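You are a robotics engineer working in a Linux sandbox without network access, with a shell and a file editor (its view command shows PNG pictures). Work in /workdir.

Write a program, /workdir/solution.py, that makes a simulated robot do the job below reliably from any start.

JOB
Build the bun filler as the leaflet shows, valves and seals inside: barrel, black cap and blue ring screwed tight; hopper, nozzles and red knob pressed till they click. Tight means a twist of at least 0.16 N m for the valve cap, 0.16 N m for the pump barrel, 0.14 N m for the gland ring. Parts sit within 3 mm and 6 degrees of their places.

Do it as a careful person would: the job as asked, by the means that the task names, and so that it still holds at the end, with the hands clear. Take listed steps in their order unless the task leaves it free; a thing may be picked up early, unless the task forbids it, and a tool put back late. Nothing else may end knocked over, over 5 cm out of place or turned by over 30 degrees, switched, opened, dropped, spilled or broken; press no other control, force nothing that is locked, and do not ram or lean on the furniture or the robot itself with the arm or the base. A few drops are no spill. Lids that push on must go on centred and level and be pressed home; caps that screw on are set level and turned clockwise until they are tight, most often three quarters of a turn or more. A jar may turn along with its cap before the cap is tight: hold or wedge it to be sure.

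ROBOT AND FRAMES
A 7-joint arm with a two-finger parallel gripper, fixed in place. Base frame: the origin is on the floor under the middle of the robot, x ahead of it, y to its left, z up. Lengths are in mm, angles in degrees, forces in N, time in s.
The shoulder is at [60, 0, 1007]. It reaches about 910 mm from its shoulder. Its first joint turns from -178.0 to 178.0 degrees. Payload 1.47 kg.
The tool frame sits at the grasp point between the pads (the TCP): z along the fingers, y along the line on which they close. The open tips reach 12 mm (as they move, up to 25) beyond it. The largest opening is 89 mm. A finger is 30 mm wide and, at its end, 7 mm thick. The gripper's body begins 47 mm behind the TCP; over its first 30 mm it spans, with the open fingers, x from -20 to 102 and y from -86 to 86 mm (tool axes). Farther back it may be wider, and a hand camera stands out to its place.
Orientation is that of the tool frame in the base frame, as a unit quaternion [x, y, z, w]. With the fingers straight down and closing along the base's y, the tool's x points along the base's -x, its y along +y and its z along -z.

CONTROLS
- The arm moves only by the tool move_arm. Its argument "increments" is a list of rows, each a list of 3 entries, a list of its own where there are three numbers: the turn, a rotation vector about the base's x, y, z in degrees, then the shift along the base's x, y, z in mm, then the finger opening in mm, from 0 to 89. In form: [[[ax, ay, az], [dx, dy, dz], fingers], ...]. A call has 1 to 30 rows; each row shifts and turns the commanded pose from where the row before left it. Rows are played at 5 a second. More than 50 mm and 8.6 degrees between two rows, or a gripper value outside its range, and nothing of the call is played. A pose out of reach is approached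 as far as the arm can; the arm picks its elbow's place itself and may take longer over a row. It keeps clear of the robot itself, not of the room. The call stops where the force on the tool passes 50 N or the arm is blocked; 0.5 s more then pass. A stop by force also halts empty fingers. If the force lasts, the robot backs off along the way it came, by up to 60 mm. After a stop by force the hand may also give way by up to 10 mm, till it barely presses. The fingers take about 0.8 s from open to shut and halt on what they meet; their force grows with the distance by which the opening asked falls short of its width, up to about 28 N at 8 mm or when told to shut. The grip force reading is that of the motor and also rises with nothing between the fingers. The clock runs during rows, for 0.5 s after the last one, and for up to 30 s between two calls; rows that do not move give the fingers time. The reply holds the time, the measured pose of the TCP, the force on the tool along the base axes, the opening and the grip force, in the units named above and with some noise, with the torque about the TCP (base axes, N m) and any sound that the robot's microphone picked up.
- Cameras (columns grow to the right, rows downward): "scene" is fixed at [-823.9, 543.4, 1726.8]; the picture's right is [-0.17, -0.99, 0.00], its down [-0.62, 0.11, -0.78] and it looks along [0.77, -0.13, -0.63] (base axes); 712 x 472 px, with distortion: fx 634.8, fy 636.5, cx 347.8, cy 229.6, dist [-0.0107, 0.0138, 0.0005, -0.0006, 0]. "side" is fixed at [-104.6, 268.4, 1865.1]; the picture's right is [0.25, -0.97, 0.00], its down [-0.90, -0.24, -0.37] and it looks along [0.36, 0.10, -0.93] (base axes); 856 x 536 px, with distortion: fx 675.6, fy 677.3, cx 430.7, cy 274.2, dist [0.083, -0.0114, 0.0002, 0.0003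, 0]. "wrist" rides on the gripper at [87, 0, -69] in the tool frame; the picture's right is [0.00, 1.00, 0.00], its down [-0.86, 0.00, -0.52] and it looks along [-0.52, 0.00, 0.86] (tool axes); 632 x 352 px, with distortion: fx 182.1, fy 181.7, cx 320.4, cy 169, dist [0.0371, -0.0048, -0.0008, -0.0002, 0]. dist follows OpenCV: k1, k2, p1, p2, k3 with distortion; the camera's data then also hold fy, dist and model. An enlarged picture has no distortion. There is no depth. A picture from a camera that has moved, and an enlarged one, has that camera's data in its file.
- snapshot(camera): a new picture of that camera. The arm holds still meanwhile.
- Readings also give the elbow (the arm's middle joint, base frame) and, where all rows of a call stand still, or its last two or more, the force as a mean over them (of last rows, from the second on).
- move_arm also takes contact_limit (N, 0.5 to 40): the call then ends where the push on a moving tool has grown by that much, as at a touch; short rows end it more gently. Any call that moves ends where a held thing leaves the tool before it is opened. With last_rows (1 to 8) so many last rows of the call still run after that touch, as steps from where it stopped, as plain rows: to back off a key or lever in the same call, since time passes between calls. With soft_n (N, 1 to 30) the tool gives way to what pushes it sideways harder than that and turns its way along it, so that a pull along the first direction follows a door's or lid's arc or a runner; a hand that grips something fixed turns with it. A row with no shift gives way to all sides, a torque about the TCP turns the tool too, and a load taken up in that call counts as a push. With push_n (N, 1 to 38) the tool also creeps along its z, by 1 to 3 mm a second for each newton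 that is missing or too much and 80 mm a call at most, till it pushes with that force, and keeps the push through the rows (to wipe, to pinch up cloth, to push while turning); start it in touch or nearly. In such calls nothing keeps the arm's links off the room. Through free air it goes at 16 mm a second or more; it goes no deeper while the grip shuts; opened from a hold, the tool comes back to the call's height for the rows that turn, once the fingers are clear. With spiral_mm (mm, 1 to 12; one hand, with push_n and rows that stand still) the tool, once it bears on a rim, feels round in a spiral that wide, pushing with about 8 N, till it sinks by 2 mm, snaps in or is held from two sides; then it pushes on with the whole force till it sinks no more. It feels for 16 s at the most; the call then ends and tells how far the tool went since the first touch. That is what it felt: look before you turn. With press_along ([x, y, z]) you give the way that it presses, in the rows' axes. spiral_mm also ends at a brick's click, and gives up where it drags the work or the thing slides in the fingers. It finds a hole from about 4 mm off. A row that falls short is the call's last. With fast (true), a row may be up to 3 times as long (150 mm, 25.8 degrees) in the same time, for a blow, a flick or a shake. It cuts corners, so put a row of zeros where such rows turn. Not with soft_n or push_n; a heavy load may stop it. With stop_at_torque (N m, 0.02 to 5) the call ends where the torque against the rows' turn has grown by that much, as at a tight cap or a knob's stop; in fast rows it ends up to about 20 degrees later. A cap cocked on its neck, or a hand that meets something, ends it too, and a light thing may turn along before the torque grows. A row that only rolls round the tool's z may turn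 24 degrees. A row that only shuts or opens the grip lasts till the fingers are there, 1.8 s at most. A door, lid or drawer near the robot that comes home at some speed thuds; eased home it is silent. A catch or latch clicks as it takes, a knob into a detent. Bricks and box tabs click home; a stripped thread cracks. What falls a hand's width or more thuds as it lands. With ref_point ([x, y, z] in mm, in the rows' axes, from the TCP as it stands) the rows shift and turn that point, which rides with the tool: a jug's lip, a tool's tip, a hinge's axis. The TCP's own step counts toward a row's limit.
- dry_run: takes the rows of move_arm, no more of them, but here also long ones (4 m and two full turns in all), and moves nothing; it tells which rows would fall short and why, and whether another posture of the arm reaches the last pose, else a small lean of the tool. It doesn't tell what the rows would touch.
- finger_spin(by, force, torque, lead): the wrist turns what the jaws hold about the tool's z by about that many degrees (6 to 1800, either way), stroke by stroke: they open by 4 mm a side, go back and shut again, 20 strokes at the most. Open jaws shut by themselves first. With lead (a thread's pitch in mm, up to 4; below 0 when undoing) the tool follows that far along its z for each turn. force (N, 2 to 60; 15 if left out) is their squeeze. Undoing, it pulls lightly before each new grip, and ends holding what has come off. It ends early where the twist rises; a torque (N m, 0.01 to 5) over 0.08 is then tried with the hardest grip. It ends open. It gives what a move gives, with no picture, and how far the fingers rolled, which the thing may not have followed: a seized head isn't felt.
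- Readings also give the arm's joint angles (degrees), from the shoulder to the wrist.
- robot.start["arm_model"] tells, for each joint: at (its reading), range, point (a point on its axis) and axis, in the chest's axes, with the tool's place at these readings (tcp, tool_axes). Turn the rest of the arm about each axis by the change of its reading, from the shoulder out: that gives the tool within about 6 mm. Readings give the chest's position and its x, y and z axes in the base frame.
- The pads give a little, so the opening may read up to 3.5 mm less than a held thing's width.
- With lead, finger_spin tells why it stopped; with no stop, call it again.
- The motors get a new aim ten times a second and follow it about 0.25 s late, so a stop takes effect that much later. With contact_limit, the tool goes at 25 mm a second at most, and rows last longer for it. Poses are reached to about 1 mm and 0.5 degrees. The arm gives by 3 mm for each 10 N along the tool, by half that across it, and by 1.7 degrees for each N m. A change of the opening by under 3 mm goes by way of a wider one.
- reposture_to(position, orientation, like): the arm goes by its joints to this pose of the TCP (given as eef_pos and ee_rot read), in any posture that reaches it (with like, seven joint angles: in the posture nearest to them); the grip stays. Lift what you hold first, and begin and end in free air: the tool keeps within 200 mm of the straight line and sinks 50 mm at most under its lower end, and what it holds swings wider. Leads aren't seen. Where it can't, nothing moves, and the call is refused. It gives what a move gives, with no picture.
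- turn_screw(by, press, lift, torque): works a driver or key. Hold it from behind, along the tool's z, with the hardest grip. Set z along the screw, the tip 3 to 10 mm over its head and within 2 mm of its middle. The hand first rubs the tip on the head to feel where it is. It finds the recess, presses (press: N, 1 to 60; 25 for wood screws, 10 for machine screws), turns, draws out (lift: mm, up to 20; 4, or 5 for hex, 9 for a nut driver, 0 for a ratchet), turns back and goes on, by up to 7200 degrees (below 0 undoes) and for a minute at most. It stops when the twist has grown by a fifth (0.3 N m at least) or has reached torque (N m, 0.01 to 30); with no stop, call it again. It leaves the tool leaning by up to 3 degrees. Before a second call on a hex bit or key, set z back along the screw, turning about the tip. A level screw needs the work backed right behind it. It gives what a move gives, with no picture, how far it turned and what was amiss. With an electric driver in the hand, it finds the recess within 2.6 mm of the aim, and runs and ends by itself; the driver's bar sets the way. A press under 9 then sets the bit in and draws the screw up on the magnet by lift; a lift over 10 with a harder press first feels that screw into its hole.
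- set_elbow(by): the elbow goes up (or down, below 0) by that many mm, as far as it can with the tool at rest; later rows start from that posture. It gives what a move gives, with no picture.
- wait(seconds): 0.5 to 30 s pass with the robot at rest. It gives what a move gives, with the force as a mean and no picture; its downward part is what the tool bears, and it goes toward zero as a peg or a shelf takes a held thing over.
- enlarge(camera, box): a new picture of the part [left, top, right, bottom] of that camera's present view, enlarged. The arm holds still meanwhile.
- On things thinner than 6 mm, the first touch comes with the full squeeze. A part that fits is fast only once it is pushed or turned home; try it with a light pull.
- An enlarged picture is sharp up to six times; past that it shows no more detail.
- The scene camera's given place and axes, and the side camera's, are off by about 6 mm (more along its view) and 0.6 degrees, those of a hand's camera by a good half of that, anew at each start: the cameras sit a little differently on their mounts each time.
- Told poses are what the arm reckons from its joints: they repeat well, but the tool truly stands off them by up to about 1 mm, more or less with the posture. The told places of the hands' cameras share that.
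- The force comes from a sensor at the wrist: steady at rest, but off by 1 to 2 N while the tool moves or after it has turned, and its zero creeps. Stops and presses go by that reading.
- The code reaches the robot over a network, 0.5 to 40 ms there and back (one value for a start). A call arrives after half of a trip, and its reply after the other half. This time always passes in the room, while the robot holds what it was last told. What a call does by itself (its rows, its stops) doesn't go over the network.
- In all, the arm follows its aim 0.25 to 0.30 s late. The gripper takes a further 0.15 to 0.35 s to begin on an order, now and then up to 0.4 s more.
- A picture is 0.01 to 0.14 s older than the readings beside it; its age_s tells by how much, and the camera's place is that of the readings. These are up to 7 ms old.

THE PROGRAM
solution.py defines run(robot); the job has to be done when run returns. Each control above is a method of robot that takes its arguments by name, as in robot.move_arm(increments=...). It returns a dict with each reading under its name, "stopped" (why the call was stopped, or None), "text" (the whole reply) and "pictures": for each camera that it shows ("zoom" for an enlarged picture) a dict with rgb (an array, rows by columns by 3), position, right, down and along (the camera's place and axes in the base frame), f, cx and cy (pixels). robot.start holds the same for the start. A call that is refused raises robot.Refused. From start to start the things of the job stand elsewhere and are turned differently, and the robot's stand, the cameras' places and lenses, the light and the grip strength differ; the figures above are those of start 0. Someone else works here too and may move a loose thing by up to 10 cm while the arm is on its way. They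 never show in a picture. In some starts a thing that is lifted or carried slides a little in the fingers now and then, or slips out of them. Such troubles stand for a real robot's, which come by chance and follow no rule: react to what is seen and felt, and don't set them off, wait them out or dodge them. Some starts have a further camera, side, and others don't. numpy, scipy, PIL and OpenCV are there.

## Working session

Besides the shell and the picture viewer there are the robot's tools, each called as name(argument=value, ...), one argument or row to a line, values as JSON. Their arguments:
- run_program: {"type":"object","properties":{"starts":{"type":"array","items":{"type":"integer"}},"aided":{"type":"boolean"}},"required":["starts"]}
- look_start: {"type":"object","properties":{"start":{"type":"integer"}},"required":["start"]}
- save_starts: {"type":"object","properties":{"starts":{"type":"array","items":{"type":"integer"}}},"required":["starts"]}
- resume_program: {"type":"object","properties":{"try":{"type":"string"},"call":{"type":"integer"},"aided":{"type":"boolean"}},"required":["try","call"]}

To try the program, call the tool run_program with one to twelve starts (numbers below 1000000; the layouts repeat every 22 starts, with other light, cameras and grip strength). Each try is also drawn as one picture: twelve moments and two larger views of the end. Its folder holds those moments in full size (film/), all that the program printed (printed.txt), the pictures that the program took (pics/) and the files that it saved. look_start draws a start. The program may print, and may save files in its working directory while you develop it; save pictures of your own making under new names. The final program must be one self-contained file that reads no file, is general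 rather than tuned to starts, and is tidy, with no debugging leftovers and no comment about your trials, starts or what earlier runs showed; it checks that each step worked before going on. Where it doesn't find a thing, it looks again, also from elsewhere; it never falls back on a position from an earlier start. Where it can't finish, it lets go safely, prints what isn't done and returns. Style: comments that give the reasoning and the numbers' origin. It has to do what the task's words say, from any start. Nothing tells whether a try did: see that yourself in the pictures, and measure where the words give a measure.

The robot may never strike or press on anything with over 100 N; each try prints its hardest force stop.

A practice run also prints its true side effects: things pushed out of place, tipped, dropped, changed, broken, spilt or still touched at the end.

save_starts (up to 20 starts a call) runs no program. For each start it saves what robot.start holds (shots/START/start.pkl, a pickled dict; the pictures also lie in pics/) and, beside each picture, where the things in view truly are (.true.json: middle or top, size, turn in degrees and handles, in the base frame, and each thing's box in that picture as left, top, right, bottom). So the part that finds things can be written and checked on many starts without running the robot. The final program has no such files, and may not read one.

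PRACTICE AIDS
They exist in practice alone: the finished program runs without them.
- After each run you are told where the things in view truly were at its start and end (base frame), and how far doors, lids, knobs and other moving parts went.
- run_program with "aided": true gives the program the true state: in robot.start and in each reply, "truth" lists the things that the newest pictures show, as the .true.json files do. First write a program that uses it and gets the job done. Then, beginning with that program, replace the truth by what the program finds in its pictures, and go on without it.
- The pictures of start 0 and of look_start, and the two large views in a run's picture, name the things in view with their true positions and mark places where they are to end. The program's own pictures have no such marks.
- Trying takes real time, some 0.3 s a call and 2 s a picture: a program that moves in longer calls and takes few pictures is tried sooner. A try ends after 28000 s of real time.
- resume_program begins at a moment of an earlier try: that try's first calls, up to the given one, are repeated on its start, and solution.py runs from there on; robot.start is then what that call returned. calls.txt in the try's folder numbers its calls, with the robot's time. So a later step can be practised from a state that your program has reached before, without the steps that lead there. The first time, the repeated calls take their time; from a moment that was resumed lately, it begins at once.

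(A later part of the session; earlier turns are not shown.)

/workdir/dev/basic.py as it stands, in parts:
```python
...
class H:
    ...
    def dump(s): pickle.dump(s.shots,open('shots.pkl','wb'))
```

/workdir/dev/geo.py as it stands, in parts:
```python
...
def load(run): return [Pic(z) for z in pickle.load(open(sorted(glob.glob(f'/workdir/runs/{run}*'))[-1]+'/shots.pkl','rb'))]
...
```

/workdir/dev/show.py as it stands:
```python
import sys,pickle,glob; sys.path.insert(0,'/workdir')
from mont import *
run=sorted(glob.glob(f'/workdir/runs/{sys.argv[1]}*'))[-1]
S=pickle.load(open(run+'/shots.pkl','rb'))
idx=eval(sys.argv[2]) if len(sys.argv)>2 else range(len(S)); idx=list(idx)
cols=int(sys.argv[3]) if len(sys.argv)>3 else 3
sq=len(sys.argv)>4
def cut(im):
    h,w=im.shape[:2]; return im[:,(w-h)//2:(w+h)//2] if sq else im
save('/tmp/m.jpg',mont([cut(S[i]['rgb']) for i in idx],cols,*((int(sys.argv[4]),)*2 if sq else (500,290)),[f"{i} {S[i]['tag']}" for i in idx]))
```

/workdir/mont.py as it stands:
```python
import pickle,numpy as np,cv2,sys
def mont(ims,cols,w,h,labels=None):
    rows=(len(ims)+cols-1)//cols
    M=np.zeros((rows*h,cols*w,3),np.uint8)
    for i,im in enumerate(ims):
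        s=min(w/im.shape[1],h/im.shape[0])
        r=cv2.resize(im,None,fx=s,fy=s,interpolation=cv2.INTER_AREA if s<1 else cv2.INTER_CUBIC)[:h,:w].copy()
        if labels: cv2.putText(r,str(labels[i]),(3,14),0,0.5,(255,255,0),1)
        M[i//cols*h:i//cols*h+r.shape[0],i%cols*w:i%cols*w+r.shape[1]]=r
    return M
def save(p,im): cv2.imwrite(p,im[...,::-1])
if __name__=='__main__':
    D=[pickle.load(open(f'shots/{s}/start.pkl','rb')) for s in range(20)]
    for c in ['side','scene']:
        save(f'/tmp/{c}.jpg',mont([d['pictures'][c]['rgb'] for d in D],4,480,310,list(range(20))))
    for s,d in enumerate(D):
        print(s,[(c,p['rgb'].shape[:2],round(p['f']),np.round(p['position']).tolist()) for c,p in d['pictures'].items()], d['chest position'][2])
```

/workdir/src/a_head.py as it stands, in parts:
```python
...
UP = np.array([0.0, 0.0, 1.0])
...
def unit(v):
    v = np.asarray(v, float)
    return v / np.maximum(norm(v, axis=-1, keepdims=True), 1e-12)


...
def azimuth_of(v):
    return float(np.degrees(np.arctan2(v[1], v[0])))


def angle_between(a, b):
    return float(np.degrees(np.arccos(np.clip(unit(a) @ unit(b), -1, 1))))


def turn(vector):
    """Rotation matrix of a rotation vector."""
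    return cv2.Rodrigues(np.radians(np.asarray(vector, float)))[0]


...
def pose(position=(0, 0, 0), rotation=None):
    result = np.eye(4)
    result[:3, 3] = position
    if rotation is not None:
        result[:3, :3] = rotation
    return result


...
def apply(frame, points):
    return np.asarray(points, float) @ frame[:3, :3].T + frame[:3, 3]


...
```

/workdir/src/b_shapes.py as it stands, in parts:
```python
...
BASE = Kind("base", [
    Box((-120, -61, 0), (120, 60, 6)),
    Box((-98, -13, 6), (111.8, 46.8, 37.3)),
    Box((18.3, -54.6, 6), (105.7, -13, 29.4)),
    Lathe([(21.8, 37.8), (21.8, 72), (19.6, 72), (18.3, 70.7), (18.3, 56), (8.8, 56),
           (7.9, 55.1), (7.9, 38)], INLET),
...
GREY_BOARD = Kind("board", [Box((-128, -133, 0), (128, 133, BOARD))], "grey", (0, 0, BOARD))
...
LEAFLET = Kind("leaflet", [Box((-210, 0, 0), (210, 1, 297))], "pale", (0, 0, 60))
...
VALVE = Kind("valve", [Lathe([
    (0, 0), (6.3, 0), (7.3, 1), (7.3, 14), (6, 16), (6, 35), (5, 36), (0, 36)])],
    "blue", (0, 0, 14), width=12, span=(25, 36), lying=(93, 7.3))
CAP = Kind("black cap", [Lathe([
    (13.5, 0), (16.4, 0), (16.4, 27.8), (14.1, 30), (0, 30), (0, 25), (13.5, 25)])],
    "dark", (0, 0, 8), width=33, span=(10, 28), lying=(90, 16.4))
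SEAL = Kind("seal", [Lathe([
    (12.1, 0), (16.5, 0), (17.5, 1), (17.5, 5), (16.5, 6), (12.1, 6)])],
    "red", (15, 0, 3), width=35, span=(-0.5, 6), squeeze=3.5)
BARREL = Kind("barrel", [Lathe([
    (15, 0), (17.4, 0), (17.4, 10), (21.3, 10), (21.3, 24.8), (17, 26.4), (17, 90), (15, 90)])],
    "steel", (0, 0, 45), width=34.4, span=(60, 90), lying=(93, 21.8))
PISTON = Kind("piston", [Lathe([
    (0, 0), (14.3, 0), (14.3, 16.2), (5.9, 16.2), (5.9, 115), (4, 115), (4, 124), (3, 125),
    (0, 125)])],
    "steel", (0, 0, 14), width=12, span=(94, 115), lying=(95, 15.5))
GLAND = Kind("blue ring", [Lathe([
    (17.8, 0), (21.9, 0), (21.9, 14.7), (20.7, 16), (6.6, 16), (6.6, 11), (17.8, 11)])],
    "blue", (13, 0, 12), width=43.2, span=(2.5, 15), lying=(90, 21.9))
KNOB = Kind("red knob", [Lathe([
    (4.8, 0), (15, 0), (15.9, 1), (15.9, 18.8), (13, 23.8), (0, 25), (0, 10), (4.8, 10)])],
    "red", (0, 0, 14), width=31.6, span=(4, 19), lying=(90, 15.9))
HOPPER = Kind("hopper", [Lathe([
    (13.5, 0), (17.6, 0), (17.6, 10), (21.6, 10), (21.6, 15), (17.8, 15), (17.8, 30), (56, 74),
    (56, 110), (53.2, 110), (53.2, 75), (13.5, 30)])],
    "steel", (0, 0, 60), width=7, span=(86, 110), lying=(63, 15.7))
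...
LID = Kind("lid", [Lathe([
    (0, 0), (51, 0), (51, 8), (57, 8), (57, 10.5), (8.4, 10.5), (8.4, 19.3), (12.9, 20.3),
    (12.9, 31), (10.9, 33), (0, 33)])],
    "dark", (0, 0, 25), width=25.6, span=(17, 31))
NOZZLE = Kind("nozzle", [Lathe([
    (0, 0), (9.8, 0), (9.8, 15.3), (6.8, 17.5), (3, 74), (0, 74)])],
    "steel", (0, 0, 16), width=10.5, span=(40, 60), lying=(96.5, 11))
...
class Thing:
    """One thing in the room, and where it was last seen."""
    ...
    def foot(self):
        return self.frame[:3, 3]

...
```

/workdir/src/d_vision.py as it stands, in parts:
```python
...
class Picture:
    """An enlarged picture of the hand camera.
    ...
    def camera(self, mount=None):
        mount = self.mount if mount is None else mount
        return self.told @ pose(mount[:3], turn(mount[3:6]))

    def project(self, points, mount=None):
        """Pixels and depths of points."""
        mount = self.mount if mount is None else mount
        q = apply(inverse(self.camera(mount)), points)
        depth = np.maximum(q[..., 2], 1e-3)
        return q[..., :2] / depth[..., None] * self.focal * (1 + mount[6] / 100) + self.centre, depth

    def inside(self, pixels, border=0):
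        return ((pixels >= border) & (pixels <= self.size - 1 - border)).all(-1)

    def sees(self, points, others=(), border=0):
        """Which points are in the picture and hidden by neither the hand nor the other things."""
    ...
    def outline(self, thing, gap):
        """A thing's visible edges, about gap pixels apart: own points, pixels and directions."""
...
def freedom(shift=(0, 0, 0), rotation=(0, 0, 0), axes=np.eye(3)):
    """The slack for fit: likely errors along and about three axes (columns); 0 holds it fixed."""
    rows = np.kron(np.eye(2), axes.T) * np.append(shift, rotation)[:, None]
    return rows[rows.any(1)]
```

View /workdir/start0/pics/000_scene.png

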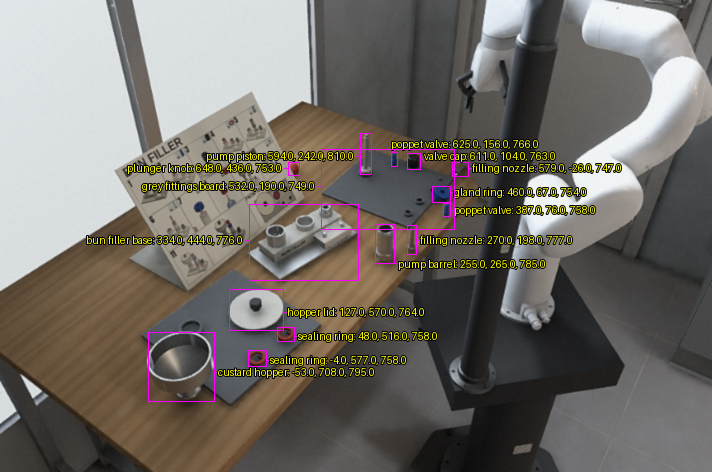

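```bash
cd /workdir && python dev/show.py 009_start50 "range(21)" 4 && python -c "
import pickle
S=pickle.load(open('runs/009_start50/shots.pkl','rb'))
for i,s in enumerate(S): print(i,s['cam'],s['tag'],round(s['f']),s['rgb'].shape)
st,T=pickle.load(open('runs/009_start50/start.pkl','rb'))
for t in T: print(t)
print(st.keys())
"
```

```text
0 wrist survey 390 (351, 632, 3)
1 wrist survey 390 (351, 632, 3)
2 wrist survey 390 (351, 632, 3)
3 wrist survey 390 (351, 632, 3)
4 wrist survey 390 (351, 632, 3)
5 wrist survey 390 (351, 632, 3)
6 wrist survey 390 (351, 632, 3)
7 wrist survey 390 (351, 632, 3)
8 wrist survey 390 (351, 632, 3)
9 wrist survey 390 (351, 632, 3)
10 wrist survey 390 (351, 632, 3)
11 wrist survey 390 (351, 632, 3)
12 wrist survey 390 (351, 632, 3)
13 wrist survey 390 (351, 632, 3)
14 wrist survey 390 (351, 632, 3)
15 wrist survey 390 (351, 632, 3)
16 wrist survey 390 (351, 632, 3)
17 wrist survey 390 (351, 632, 3)
18 wrist survey 390 (351, 632, 3)
19 wrist survey 390 (351, 632, 3)
20 wrist survey 390 (351, 632, 3)
21 scene wide 633 (475, 712, 3)
22 scene base 2088 (475, 712, 3)
23 scene survey 943 (475, 712, 3)
24 scene survey 1130 (475, 712, 3)
25 scene survey 1316 (475, 712, 3)
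26 side wide 587 (537, 856, 3)
27 side base 2493 (537, 856, 3)
28 wrist wide 187 (351, 632, 3)
29 wrist base 501 (351, 632, 3)
30 wrist base 501 (351, 632, 3)
31 wrist base 471 (351, 632, 3)
32 wrist base 535 (351, 632, 3)
33 wrist base 485 (351, 632, 3)
{'name': 'bun filler base', 'centre': [490.0, 376.0, 776.0], 'size': [240.0, 122.0, 72.0], 'yaw': 53.0, 'tilt': 0, 'foot_top_z': [740.0, 812.0], 'at': 34}
{'name': 'poppet valve', 'centre': [756.0, 307.0, 758.0], 'size': [15.0, 15.0, 36.0], 'yaw': -129.0, 'tilt': 0, 'foot_top_z': [740.0, 776.0], 'at': 34}
{'name': 'sealing ring', 'centre': [155.0, 568.0, 758.0], 'size': [35.0, 35.0, 6.0], 'yaw': -40.0, 'tilt': 0, 'foot_top_z': [755.0, 761.0], 'at': 34}
{'name': 'poppet valve', 'centre': [363.0, 276.0, 758.0], 'size': [15.0, 15.0, 36.0], 'yaw': 60.0, 'tilt': 0, 'foot_top_z': [740.0, 776.0], 'at': 34}
{'name': 'sealing ring', 'centre': [216.0, 517.0, 758.0], 'size': [35.0, 35.0, 6.0], 'yaw': -40.0, 'tilt': 0, 'foot_top_z': [755.0, 761.0], 'at': 34}
{'name': 'pump piston', 'centre': [704.0, 240.0, 810.0], 'size': [29.0, 29.0, 125.0], 'yaw': -42.0, 'tilt': 0, 'foot_top_z': [748.0, 873.0], 'at': 34}
{'name': 'hopper lid', 'centre': [307.0, 671.0, 764.0], 'size': [114.0, 114.0, 33.0], 'yaw': 159.0, 'tilt': 0, 'foot_top_z': [748.0, 781.0], 'at': 34}
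{'name': 'filling nozzle', 'centre': [711.0, 366.0, 777.0], 'size': [20.0, 19.0, 74.0], 'yaw': -100.0, 'tilt': 0, 'foot_top_z': [740.0, 814.0], 'at': 34}
{'name': 'filling nozzle', 'centre': [533.0, 186.0, 785.0], 'size': [20.0, 19.0, 74.0], 'yaw': 5.0, 'tilt': 0, 'foot_top_z': [748.0, 822.0], 'at': 34}
{'name': 'valve cap', 'centre': [476.0, 119.0, 756.0], 'size': [33.0, 33.0, 30.0], 'yaw': -38.0, 'tilt': 90, 'foot_top_z': [737.0, 776.0], 'at': 34}
{'name': 'pump barrel', 'centre': [661.0, 119.0, 793.0], 'size': [43.0, 43.0, 90.0], 'yaw': -173.0, 'tilt': 0, 'foot_top_z': [748.0, 838.0], 'at': 34}
{'name': 'gland ring', 'centre': [861.0, 138.0, 748.0], 'size': [44.0, 44.0, 16.0], 'yaw': 141.0, 'tilt': 0, 'foot_top_z': [740.0, 756.0], 'at': 34}
{'name': 'plunger knob', 'centre': [742.0, 153.0, 760.0], 'size': [32.0, 32.0, 25.0], 'yaw': 99.0, 'tilt': 0, 'foot_top_z': [748.0, 773.0], 'at': 34}
{'name': 'custard hopper', 'centre': [129.0, 773.0, 780.0], 'size': [112.0, 112.0, 110.0], 'yaw': -120.0, 'tilt': 63, 'foot_top_z': [687.0, 874.0], 'at': 34}
{'name': 'grey parts board', 'centre': [239.0, 629.0, 749.0], 'size': [256.0, 266.0, 18.0], 'yaw': -40.0, 'tilt': 0, 'foot_top_z': [740.0, 758.0], 'at': 33}
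{'name': 'grey fittings board', 'centre': [643.0, 188.0, 749.0], 'size': [256.0, 266.0, 18.0], 'yaw': -42.0, 'tilt': 0, 'foot_top_z': [740.0, 758.0], 'at': 34}
{'name': 'bun filler leaflet', 'centre': [711.0, 575.0, 873.0], 'size': [420.0, 193.0, 265.0], 'yaw': -51.0, 'tilt': 0, 'foot_top_z': [740.0, 1005.0], 'at': 34}
dict_keys(['stopped', 'text', 'time_s', 'eef_pos', 'ee_rot', 'contact_force', 'ft_torque', 'gripper_width', 'gripper_force', 'joint angles', 'elbow', 'chest position', 'chest axes', 'truth', 'pictures', 'arm_model'])
```

View /tmp/m.jpg

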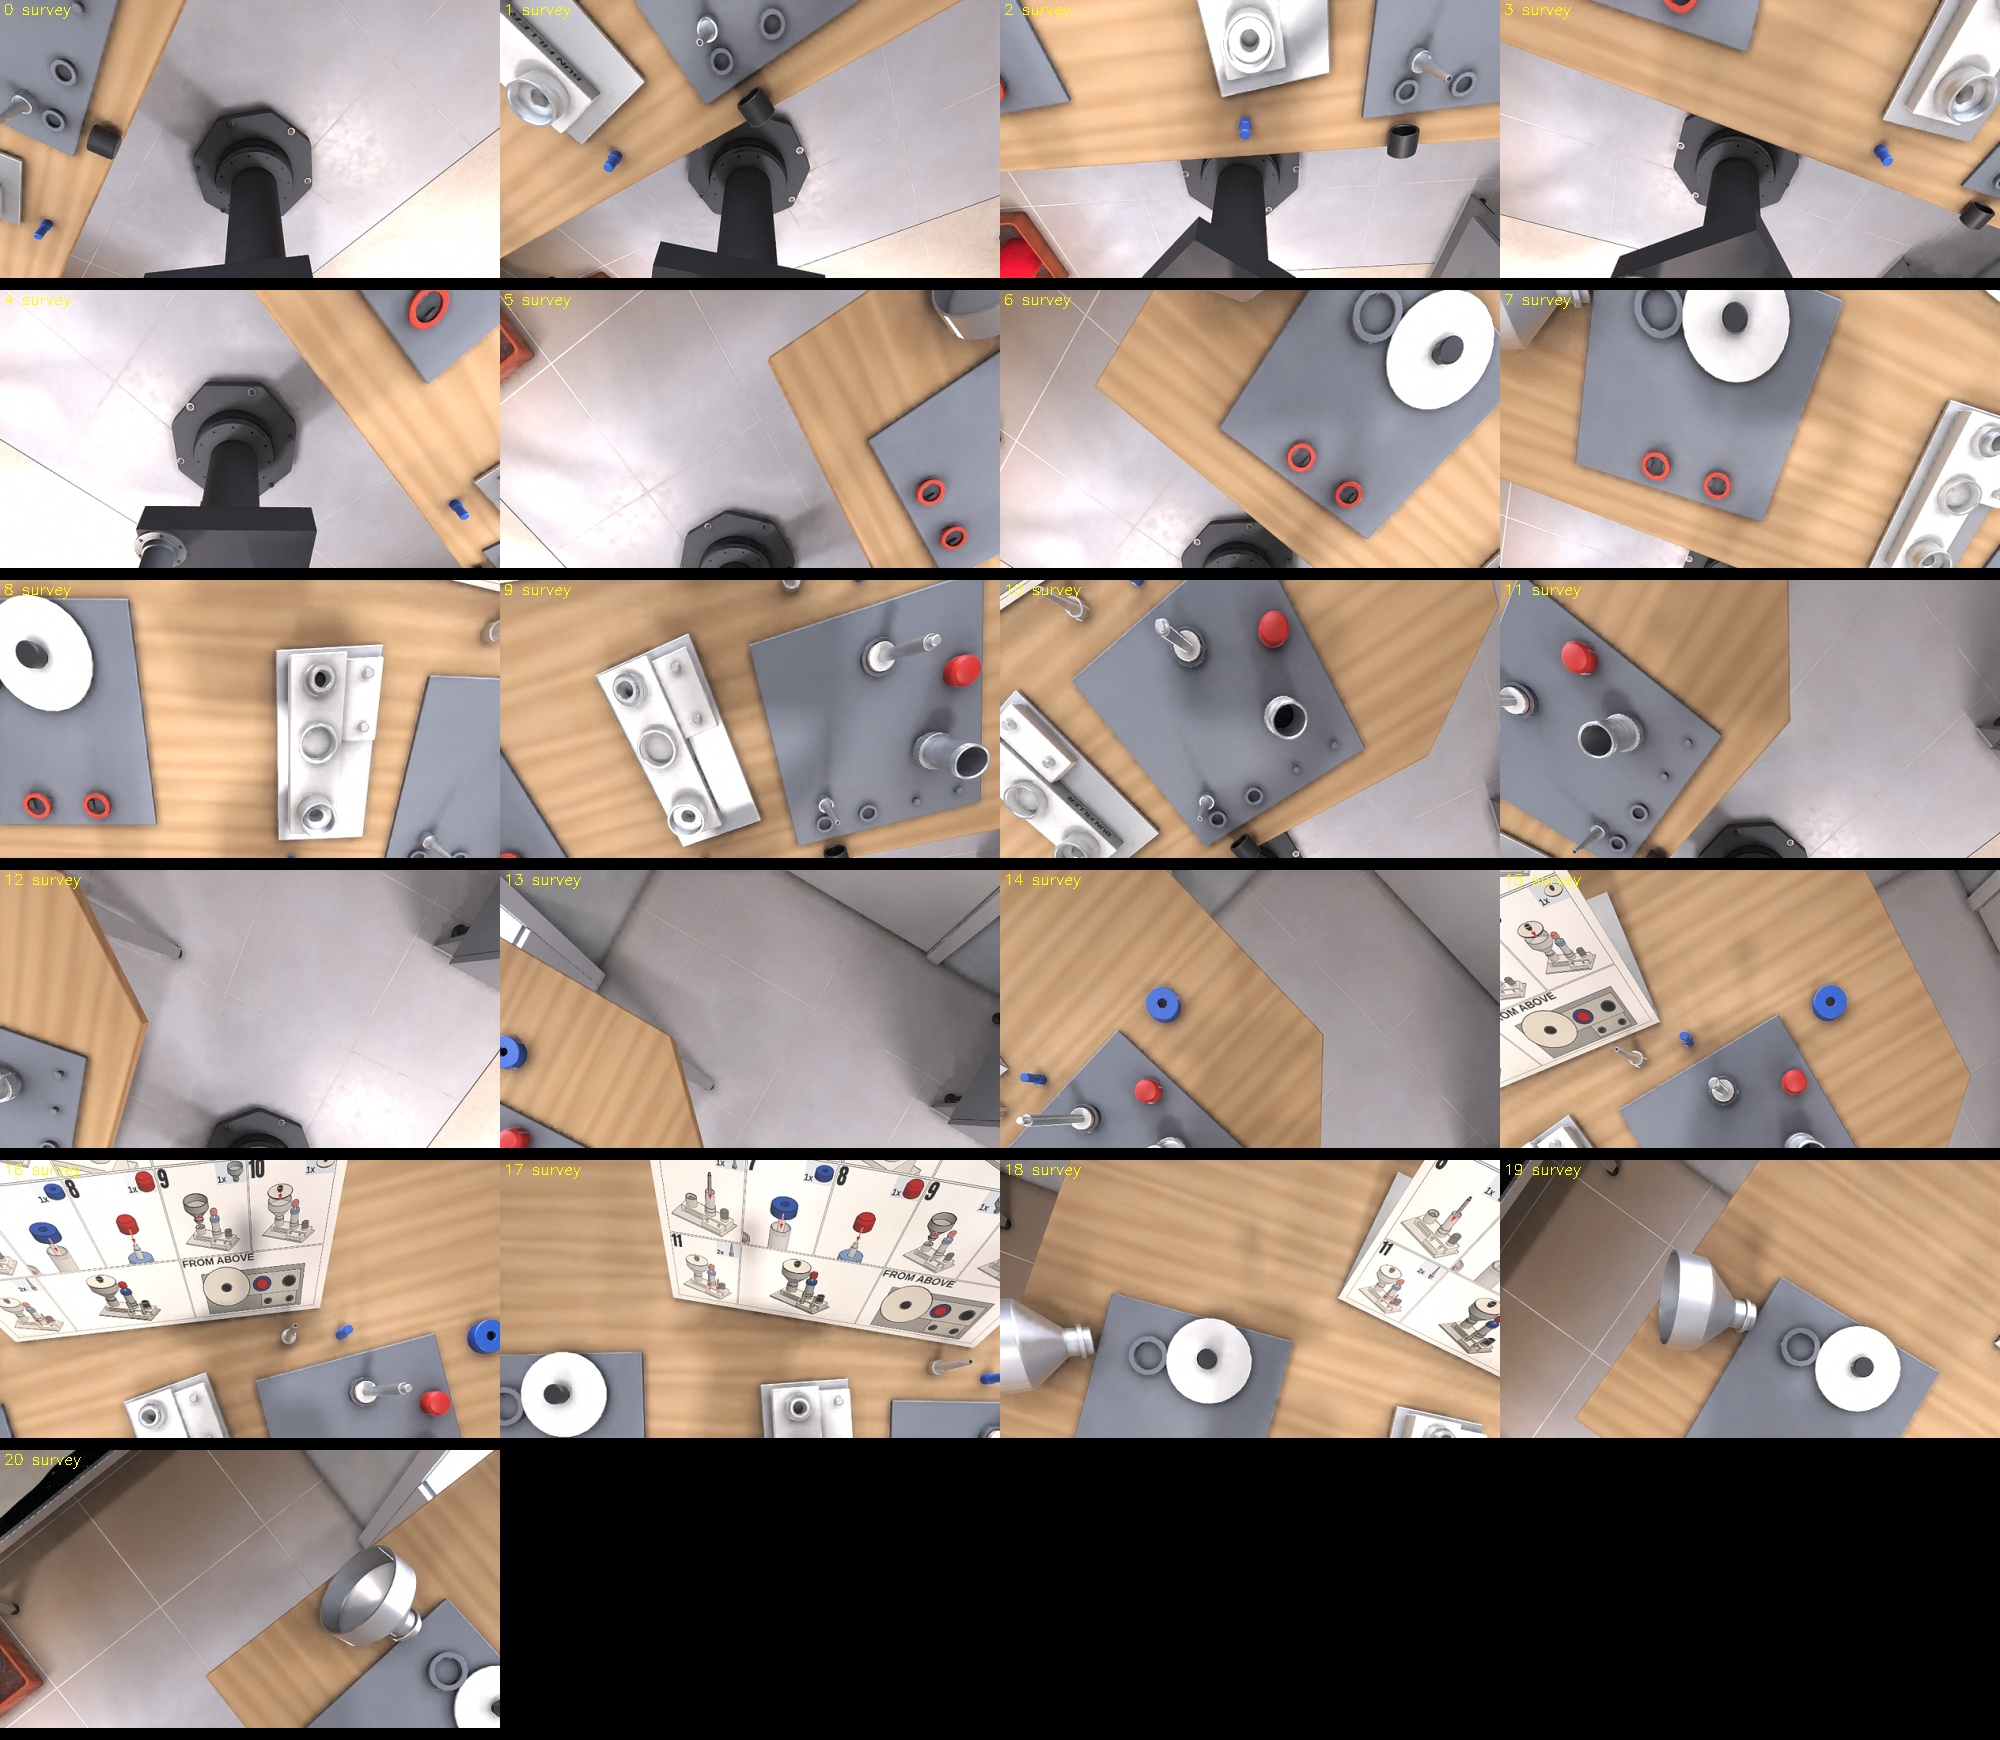

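```bash
cd /workdir && cat > dev/off.py <<'EOF'
"""offline harness: exec the sources, load collected runs"""
import glob,pickle,sys,time,os
os.environ.setdefault('OMP_NUM_THREADS','1'); os.environ.setdefault('OPENBLAS_NUM_THREADS','1')
sys.path.insert(0,'/workdir')
from mont import mont,save
for _f in sorted(glob.glob('/workdir/src/*.py')): exec(compile(open(_f).read(),_f,'exec'))
NAMES={'bun filler base':BASE,'poppet valve':VALVE,'sealing ring':SEAL,'pump piston':PISTON,'hopper lid':LID,'filling nozzle':NOZZLE,'valve cap':CAP,'pump barrel':BARREL,'gland ring':GLAND,'plunger knob':KNOB,'custard hopper':HOPPER}
def rundir(s): return sorted(glob.glob(f'/workdir/runs/0[01][089]_start{s}'))[-1]
def load(s):
    d=rundir(s); S=pickle.load(open(d+'/shots.pkl','rb')); st,T=pickle.load(open(d+'/start.pkl','rb'))
    return S,st,T
def told_of(z): return pose(z['position'],Rotation.from_matrix(np.c_[z['right'],z['down'],z['along']]).as_matrix())
def pics(S,tag,mount): return [Picture(z,told_of(z),mount,z['w']) for z in S if z['cam']=='wrist' and z['tag']==tag]
def draw(p,things,scale=1,others=(),col=(0,255,0)):
    im=cv2.resize(p.rgb.clip(0,255).astype(np.uint8),None,fx=scale,fy=scale,interpolation=cv2.INTER_CUBIC)
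    for t in things:
        if p.project(t.middle)[1]<20: continue
        pts,px,_=p.outline(t,5/scale); ok=p.sees(apply(t.frame,pts),[o for o in others if o is not t])
        for u,v in (px[ok]+.5)*scale-.5: im[int(round(v)),int(round(u))]=col
    return im
EOF
cat > /tmp/t1.py <<'EOF'
exec(open('/workdir/dev/off.py').read())
CAL={}
ims=[];lab=[]
for s in range(44,64):
    S,st,T=load(s); mount=np.zeros(7)
    if s==44: print({k:S[3][k] for k in S[3] if k not in('rgb','truth')})
    B=pics(S,'base',mount); P=pics(S,'survey',mount)
    tb=[t for t in T if 'base' in t['name']][0]
    th=Thing(BASE,pose([*tb['centre'][:2],740],turn(tb['yaw']*UP)))
    t0=time.time()
    th=fit(th,B+P,freedom((5,5,.5),(0,0,2)),blurs=(8,4,2,1.2,1.2),mount_slack=np.array([4,4,6,.4,.4,.4,.3]))
    print(s,th.foot.round(1),tb['centre'],round(azimuth_of(th.frame[:3,0]),1),tb['yaw'],round(th.score,2),mount.round(2),round(time.time()-t0,1))
    CAL[s]=(mount.copy(),th.frame)
    for n in ('grey fittings board','grey parts board'):
        t=[t for t in T if t['name']==n][0]
        F=pose([*t['centre'][:2],753],turn(t['yaw']*UP))
        g=np.stack(np.meshgrid(np.arange(-140,140),np.arange(140,-140,-1),[0]),-1).reshape(280,280,3)
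        W=apply(F,g); best=np.full((280,280),-1.);im=np.zeros((280,280,3),np.uint8)
        for p in P:
            px,d=p.project(W); w=unit(p.camera()[:3,3]-W)[...,2]*p.inside(px); c=cv2.remap(p.rgb,px.astype(np.float32),None,cv2.INTER_LINEAR)
            m=w>best; im[m]=c[m]; best[m]=w[m]
        ims.append(im);lab.append(s)
pickle.dump(CAL,open('/workdir/dev/cal.pkl','wb'))
save('/tmp/m.jpg',mont(ims[0::2]+ims[1::2],8,220,220,lab[0::2]+lab[1::2]))
EOF
python /tmp/t1.py
```

```text
{'position': array([ 124.3,  555. , 1119.9]), 'right': array([ 0.9935, -0.1135,  0.0041]), 'down': array([-0.0854, -0.7233,  0.6852]), 'along': array([-0.0748, -0.6811, -0.7284]), 'f': 390.1, 'cx': 316.5, 'cy': 312.4, 'age_s': 0.037, 'tag': 'survey', 'cam': 'wrist', 'tool': array([[ 1.11583815e-01,  9.93574492e-01, -1.89414964e-02,
         1.13300000e+02],
       [ 9.71396740e-01, -1.13073933e-01, -2.08812496e-01,
         4.57000000e+02],
       [-2.09612559e-01,  4.90038713e-03, -9.77772244e-01,
         1.07000000e+03],
       [ 0.00000000e+00,  0.00000000e+00,  0.00000000e+00,
         1.00000000e+00]]), 'w': 88.9, 'q': [78.9, 7.1, 5.0, 89.8, -0.8, 95.3, 0.5]}
44 [334.1 443.4 739. ] [334.0, 444.0, 776.0] -57.1 -57.0 0.67 [-0.16 -1.93 -6.22  0.08  0.2  -0.33 -0.05] 0.8
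45 [378.3 425.3 740.4] [378.0, 426.0, 776.0] 121.0 121.0 0.64 [ 1.78  1.83 -0.99 -0.03  0.03 -0.17  0.17] 0.8
46 [310.1 417.7 739.8] [312.0, 417.0, 776.0] 47.7 48.0 0.64 [-1.57  2.54  2.46 -0.48  0.05  0.14  0.22] 0.8
47 [434.4 568.3 739.9] [433.0, 569.0, 776.0] -62.6 -63.0 0.65 [ 0.27 -2.06 -6.03 -0.3  -0.02  0.38  0.17] 0.7
48 [437.5 505.8 740.6] [438.0, 506.0, 776.0] -40.2 -40.0 0.66 [ 2.98 -1.58  3.38 -0.27 -0.06  0.09  0.13] 0.8
49 [410.1 476.6 739.5] [411.0, 477.0, 776.0] 11.2 11.0 0.63 [-1.12 -0.33  4.8  -0.02 -0.2   0.1   0.2 ] 0.8
50 [489.1 374.7 739.7] [490.0, 376.0, 776.0] 52.8 53.0 0.65 [-2.46  2.82  1.4   0.23 -0.18 -0.05  0.29] 1.0
51 [516.6 254.2 740.2] [517.0, 254.0, 776.0] 111.2 111.0 0.63 [ 2.09  3.28 -5.49  0.34 -0.3  -0.09  0.1 ] 1.0
52 [392.6 308.8 739.4] [394.0, 309.0, 776.0] -138.9 -139.0 0.64 [  2.11  -0.32 -11.1   -0.12   0.27  -0.31  -0.08] 1.0
53 [405.1 397.1 740.2] [405.0, 397.0, 776.0] -45.0 -45.0 0.58 [-3.52 -3.42 -2.68  0.39 -0.02  0.26  0.29] 1.0
54 [349.  463.4 740.3] [349.0, 464.0, 776.0] 144.1 144.0 0.67 [-2.39 -2.27 -7.1   0.01  0.11  0.23  0.  ] 1.1
55 [441.  355.  739.5] [440.0, 356.0, 776.0] -52.2 -52.0 0.67 [ 4.89 -0.22 -1.72 -0.22  0.26  0.37  0.13] 1.1
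56 [380.5 383.9 739.9] [381.0, 385.0, 776.0] 139.7 140.0 0.66 [ 0.18 -0.57 -5.26 -0.19  0.05  0.22  0.18] 1.1
57 [407.8 447.1 739.7] [408.0, 446.0, 776.0] 53.0 53.0 0.65 [ 2.41 -0.24 -0.88 -0.11 -0.46 -0.14  0.27] 1.1
58 [406.5 561.5 740.5] [407.0, 562.0, 776.0] 121.2 121.0 0.66 [-0.25  0.25 -7.33  0.01  0.15 -0.05  0.4 ] 1.0
59 [369.7 433.5 739.4] [371.0, 434.0, 776.0] -53.6 -54.0 0.65 [-0.9  -0.84 -4.33  0.    0.31 -0.1   0.05] 1.1
60 [337.8 455.8 740.1] [336.0, 456.0, 776.0] -158.5 -158.0 0.66 [ 1.71 -2.99 -0.68 -0.15  0.08 -0.33  0.14] 1.1
61 [339.7 508.1 740.8] [340.0, 509.0, 776.0] -44.6 -45.0 0.64 [ 1.04 -1.82 -3.81 -0.23 -0.24 -0.02  0.13] 1.0
62 [454.8 427.9 740.4] [456.0, 428.0, 776.0] -46.7 -47.0 0.63 [ 2.2   2.42  0.43  0.23 -0.02 -0.1   0.19] 1.0
63 [468.2 394.2 740.4] [469.0, 395.0, 776.0] -47.7 -48.0 0.67 [ 0.46  0.38 -2.54 -0.51 -0.4  -0.34  0.19] 1.0
```

View /tmp/m.jpg

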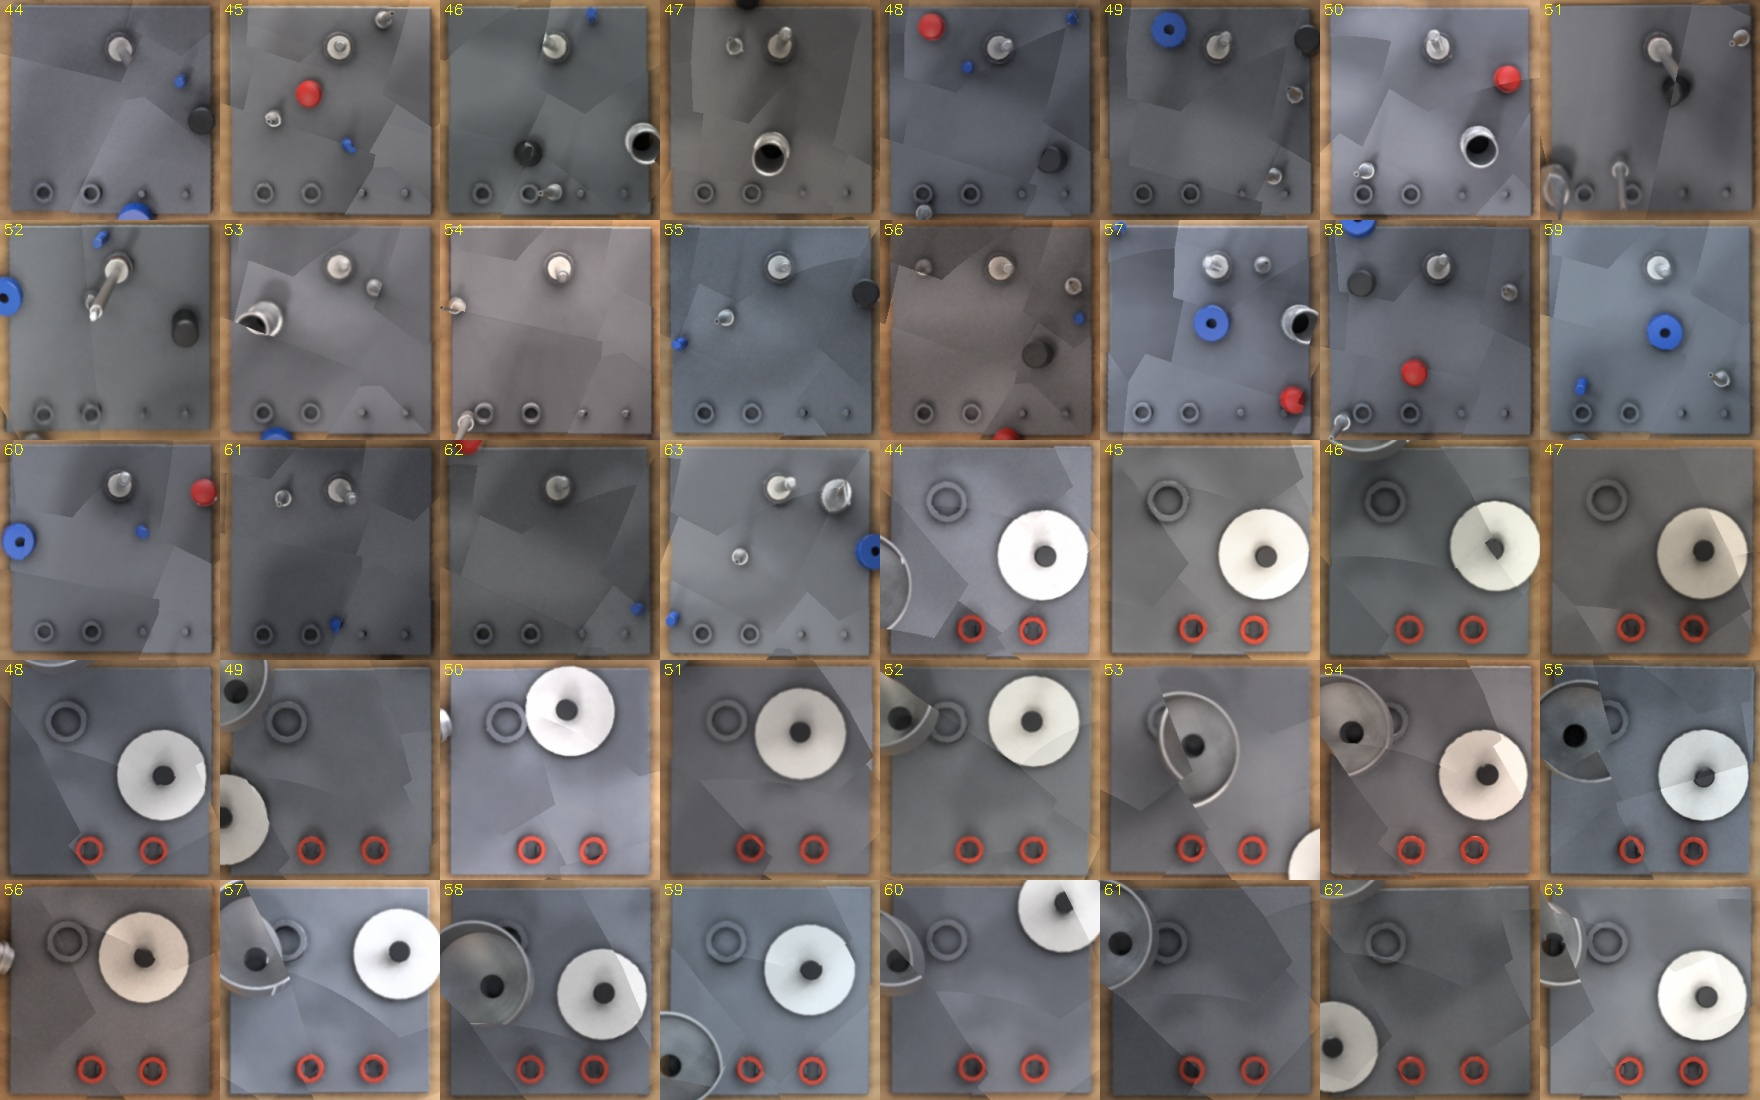

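```bash
cd /workdir && cat > /tmp/t2.py <<'EOF'
exec(open('/workdir/dev/off.py').read())
CAL=pickle.load(open('/workdir/dev/cal.pkl','rb'))
acc={}
L=[]
for s in range(44,64,2):
    S,st,T=load(s); mount=CAL[s][0]
    P=pics(S,'survey',mount)
    for n in ('grey fittings board','grey parts board'):
        t=[t for t in T if t['name']==n][0]
        b=fit(Thing(GREY_BOARD,pose([*t['centre'][:2],740],turn(t['yaw']*UP))),P,freedom((3,3,0),(0,0,1)))
        for z in (18,14):
            g=np.stack(np.meshgrid(np.arange(-140,140,.4),np.arange(140,-140,-.4),[z]),-1).reshape(700,700,3)
            W=apply(b.frame,g)
            for p in P:
                px,d=p.project(W); w=np.maximum(unit(p.camera()[:3,3]-W)[...,2],0)**4*p.inside(px)
                if not w.any(): continue
                c=cv2.remap(p.rgb,px.astype(np.float32),None,cv2.INTER_LINEAR)
                a=acc.setdefault((n,z),[0,0]); a[0]=a[0]+c*w[...,None]; a[1]=a[1]+w
ims=[]
for k,(c,w) in acc.items():
    im=((c/w[...,None]-50)*2.5).clip(0,255).astype(np.uint8)
    for v in range(-120,140,20):
        for u in range(-120,140,20): cv2.circle(im,(int((u+140)/.4),int((140-v)/.4)),1,(255,255,0),-1)
    ims.append(im)
save('/tmp/m.jpg',mont([ims[0],ims[2]],2,700,700))
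S,st,T=load(50)
save('/tmp/m2.jpg',mont([S[24]['rgb'],S[26]['rgb'],S[15]['rgb'],S[18]['rgb']],2,712,475))
EOF
python /tmp/t2.py
```

```text
(no output)
```

View /tmp/m.jpg

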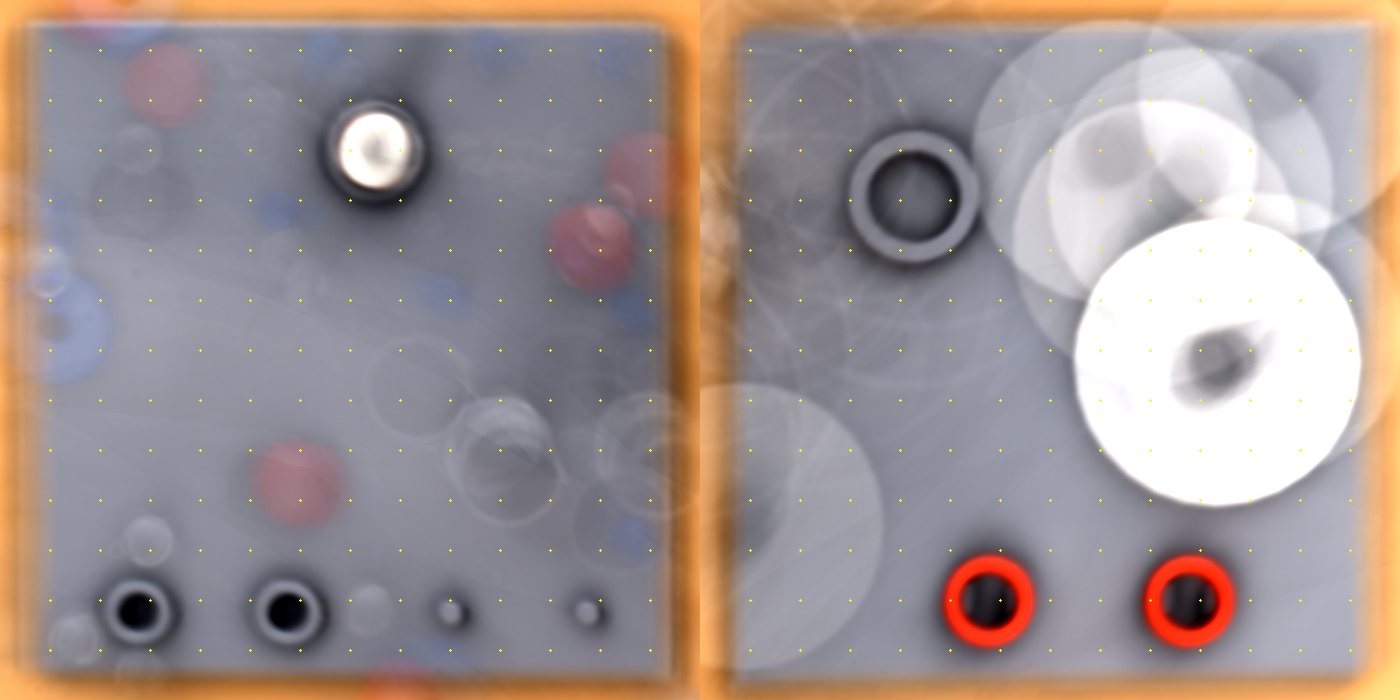

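View /tmp/m2.jpg

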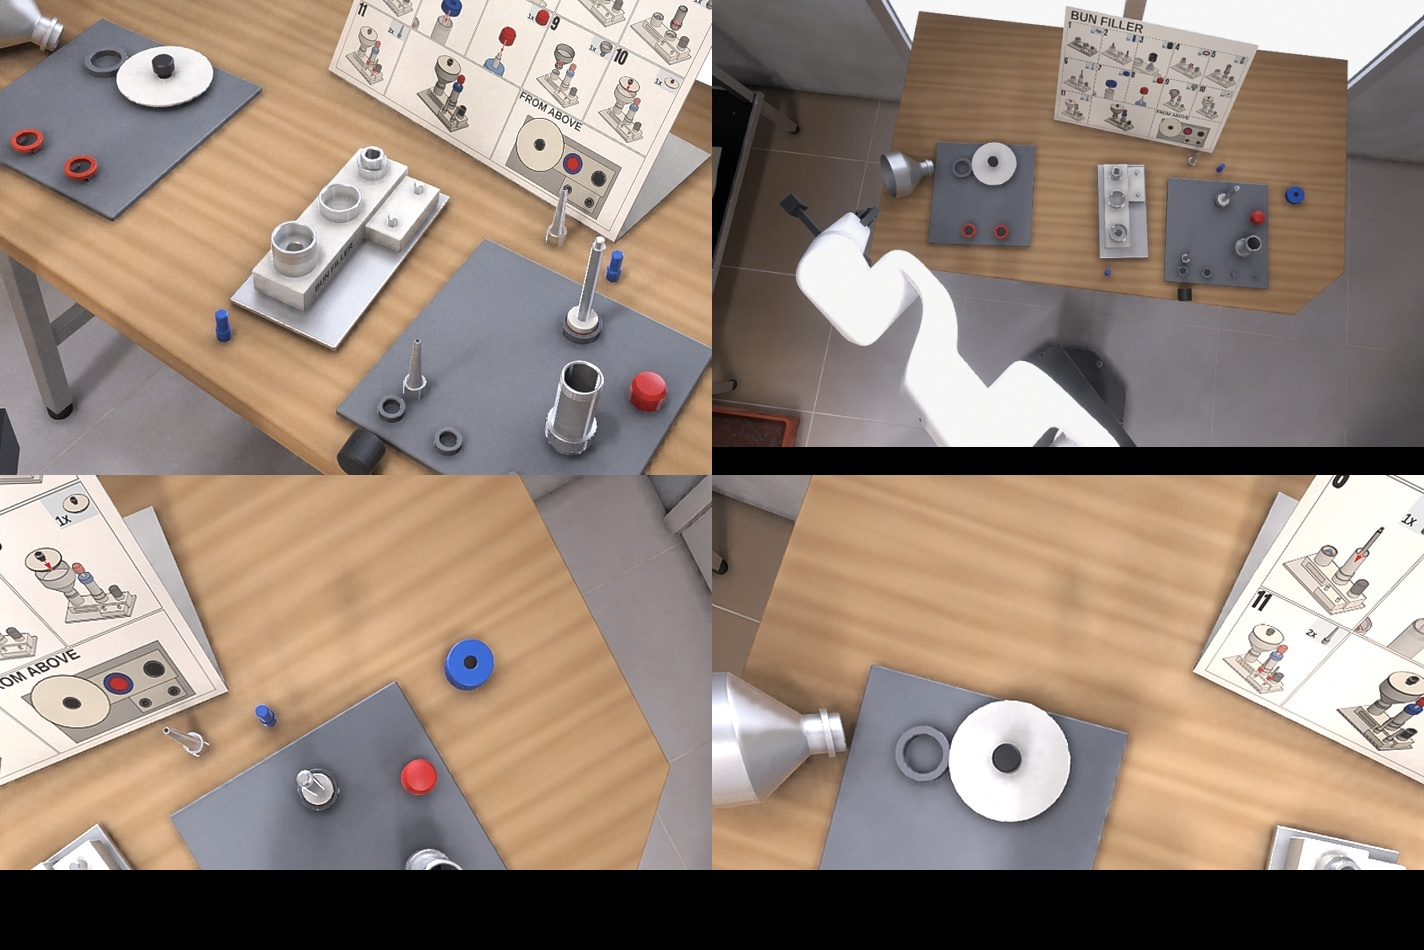

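```bash
cd /workdir && cat > /tmp/t3.py <<'EOF'
exec(open('/workdir/dev/off.py').read())
CAL=pickle.load(open('/workdir/dev/cal.pkl','rb'))
ims=[]
for s in range(44,64,3):
    S,st,T=load(s); mount=CAL[s][0]
    P=pics(S,'survey',mount)+pics(S,'wide',mount)
    t=[t for t in T if 'leaflet' in t['name']][0]
    R=turn(t['yaw']*UP)
    F=pose(np.array([*t['centre'][:2],742])+R@[0,-94,0],R@turn([-27,0,0]))
    b=fit(Thing(LEAFLET,F),P,freedom((5,8,3),(4,0,2),F[:3,:3]),blurs=(10,6,3,1.5))
    loc=R.T@(b.foot-[*t['centre'][:2],740]); print(s,loc.round(1),round(angle_between(b.axis,UP),1),round(b.score,2))
    ims.append(draw(P[-1],[b]))
import glob
for f in sorted(glob.glob('runs/007_start2/film/*'))[-2:]: print(f,cv2.imread(f).shape)
S=pickle.load(open('runs/009_start50/shots.pkl','rb'))
ims=ims[:4]+[S[4]['rgb'][0:90,460:620],S[5]['rgb'][220:351,480:632]]
save('/tmp/m.jpg',mont(ims,2,632,351))
EOF
python /tmp/t3.py
```

```text
44 [  0.8 -96.1   3.9] 29.8 0.79
47 [  1.4 -94.5   2.6] 28.9 0.84
50 [ -0.4 -96.7   4.3] 29.1 0.94
53 [  1.  -96.    5.2] 29.8 0.84
56 [  0.8 -96.6   4.7] 29.6 0.93
59 [ -0.8 -97.    4.8] 29.9 0.89
62 [ -1.5 -97.6   4.3] 29.7 0.86
runs/007_start2/film/10_562s.png (400, 640, 3)
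runs/007_start2/film/11_639s.png (400, 640, 3)
```

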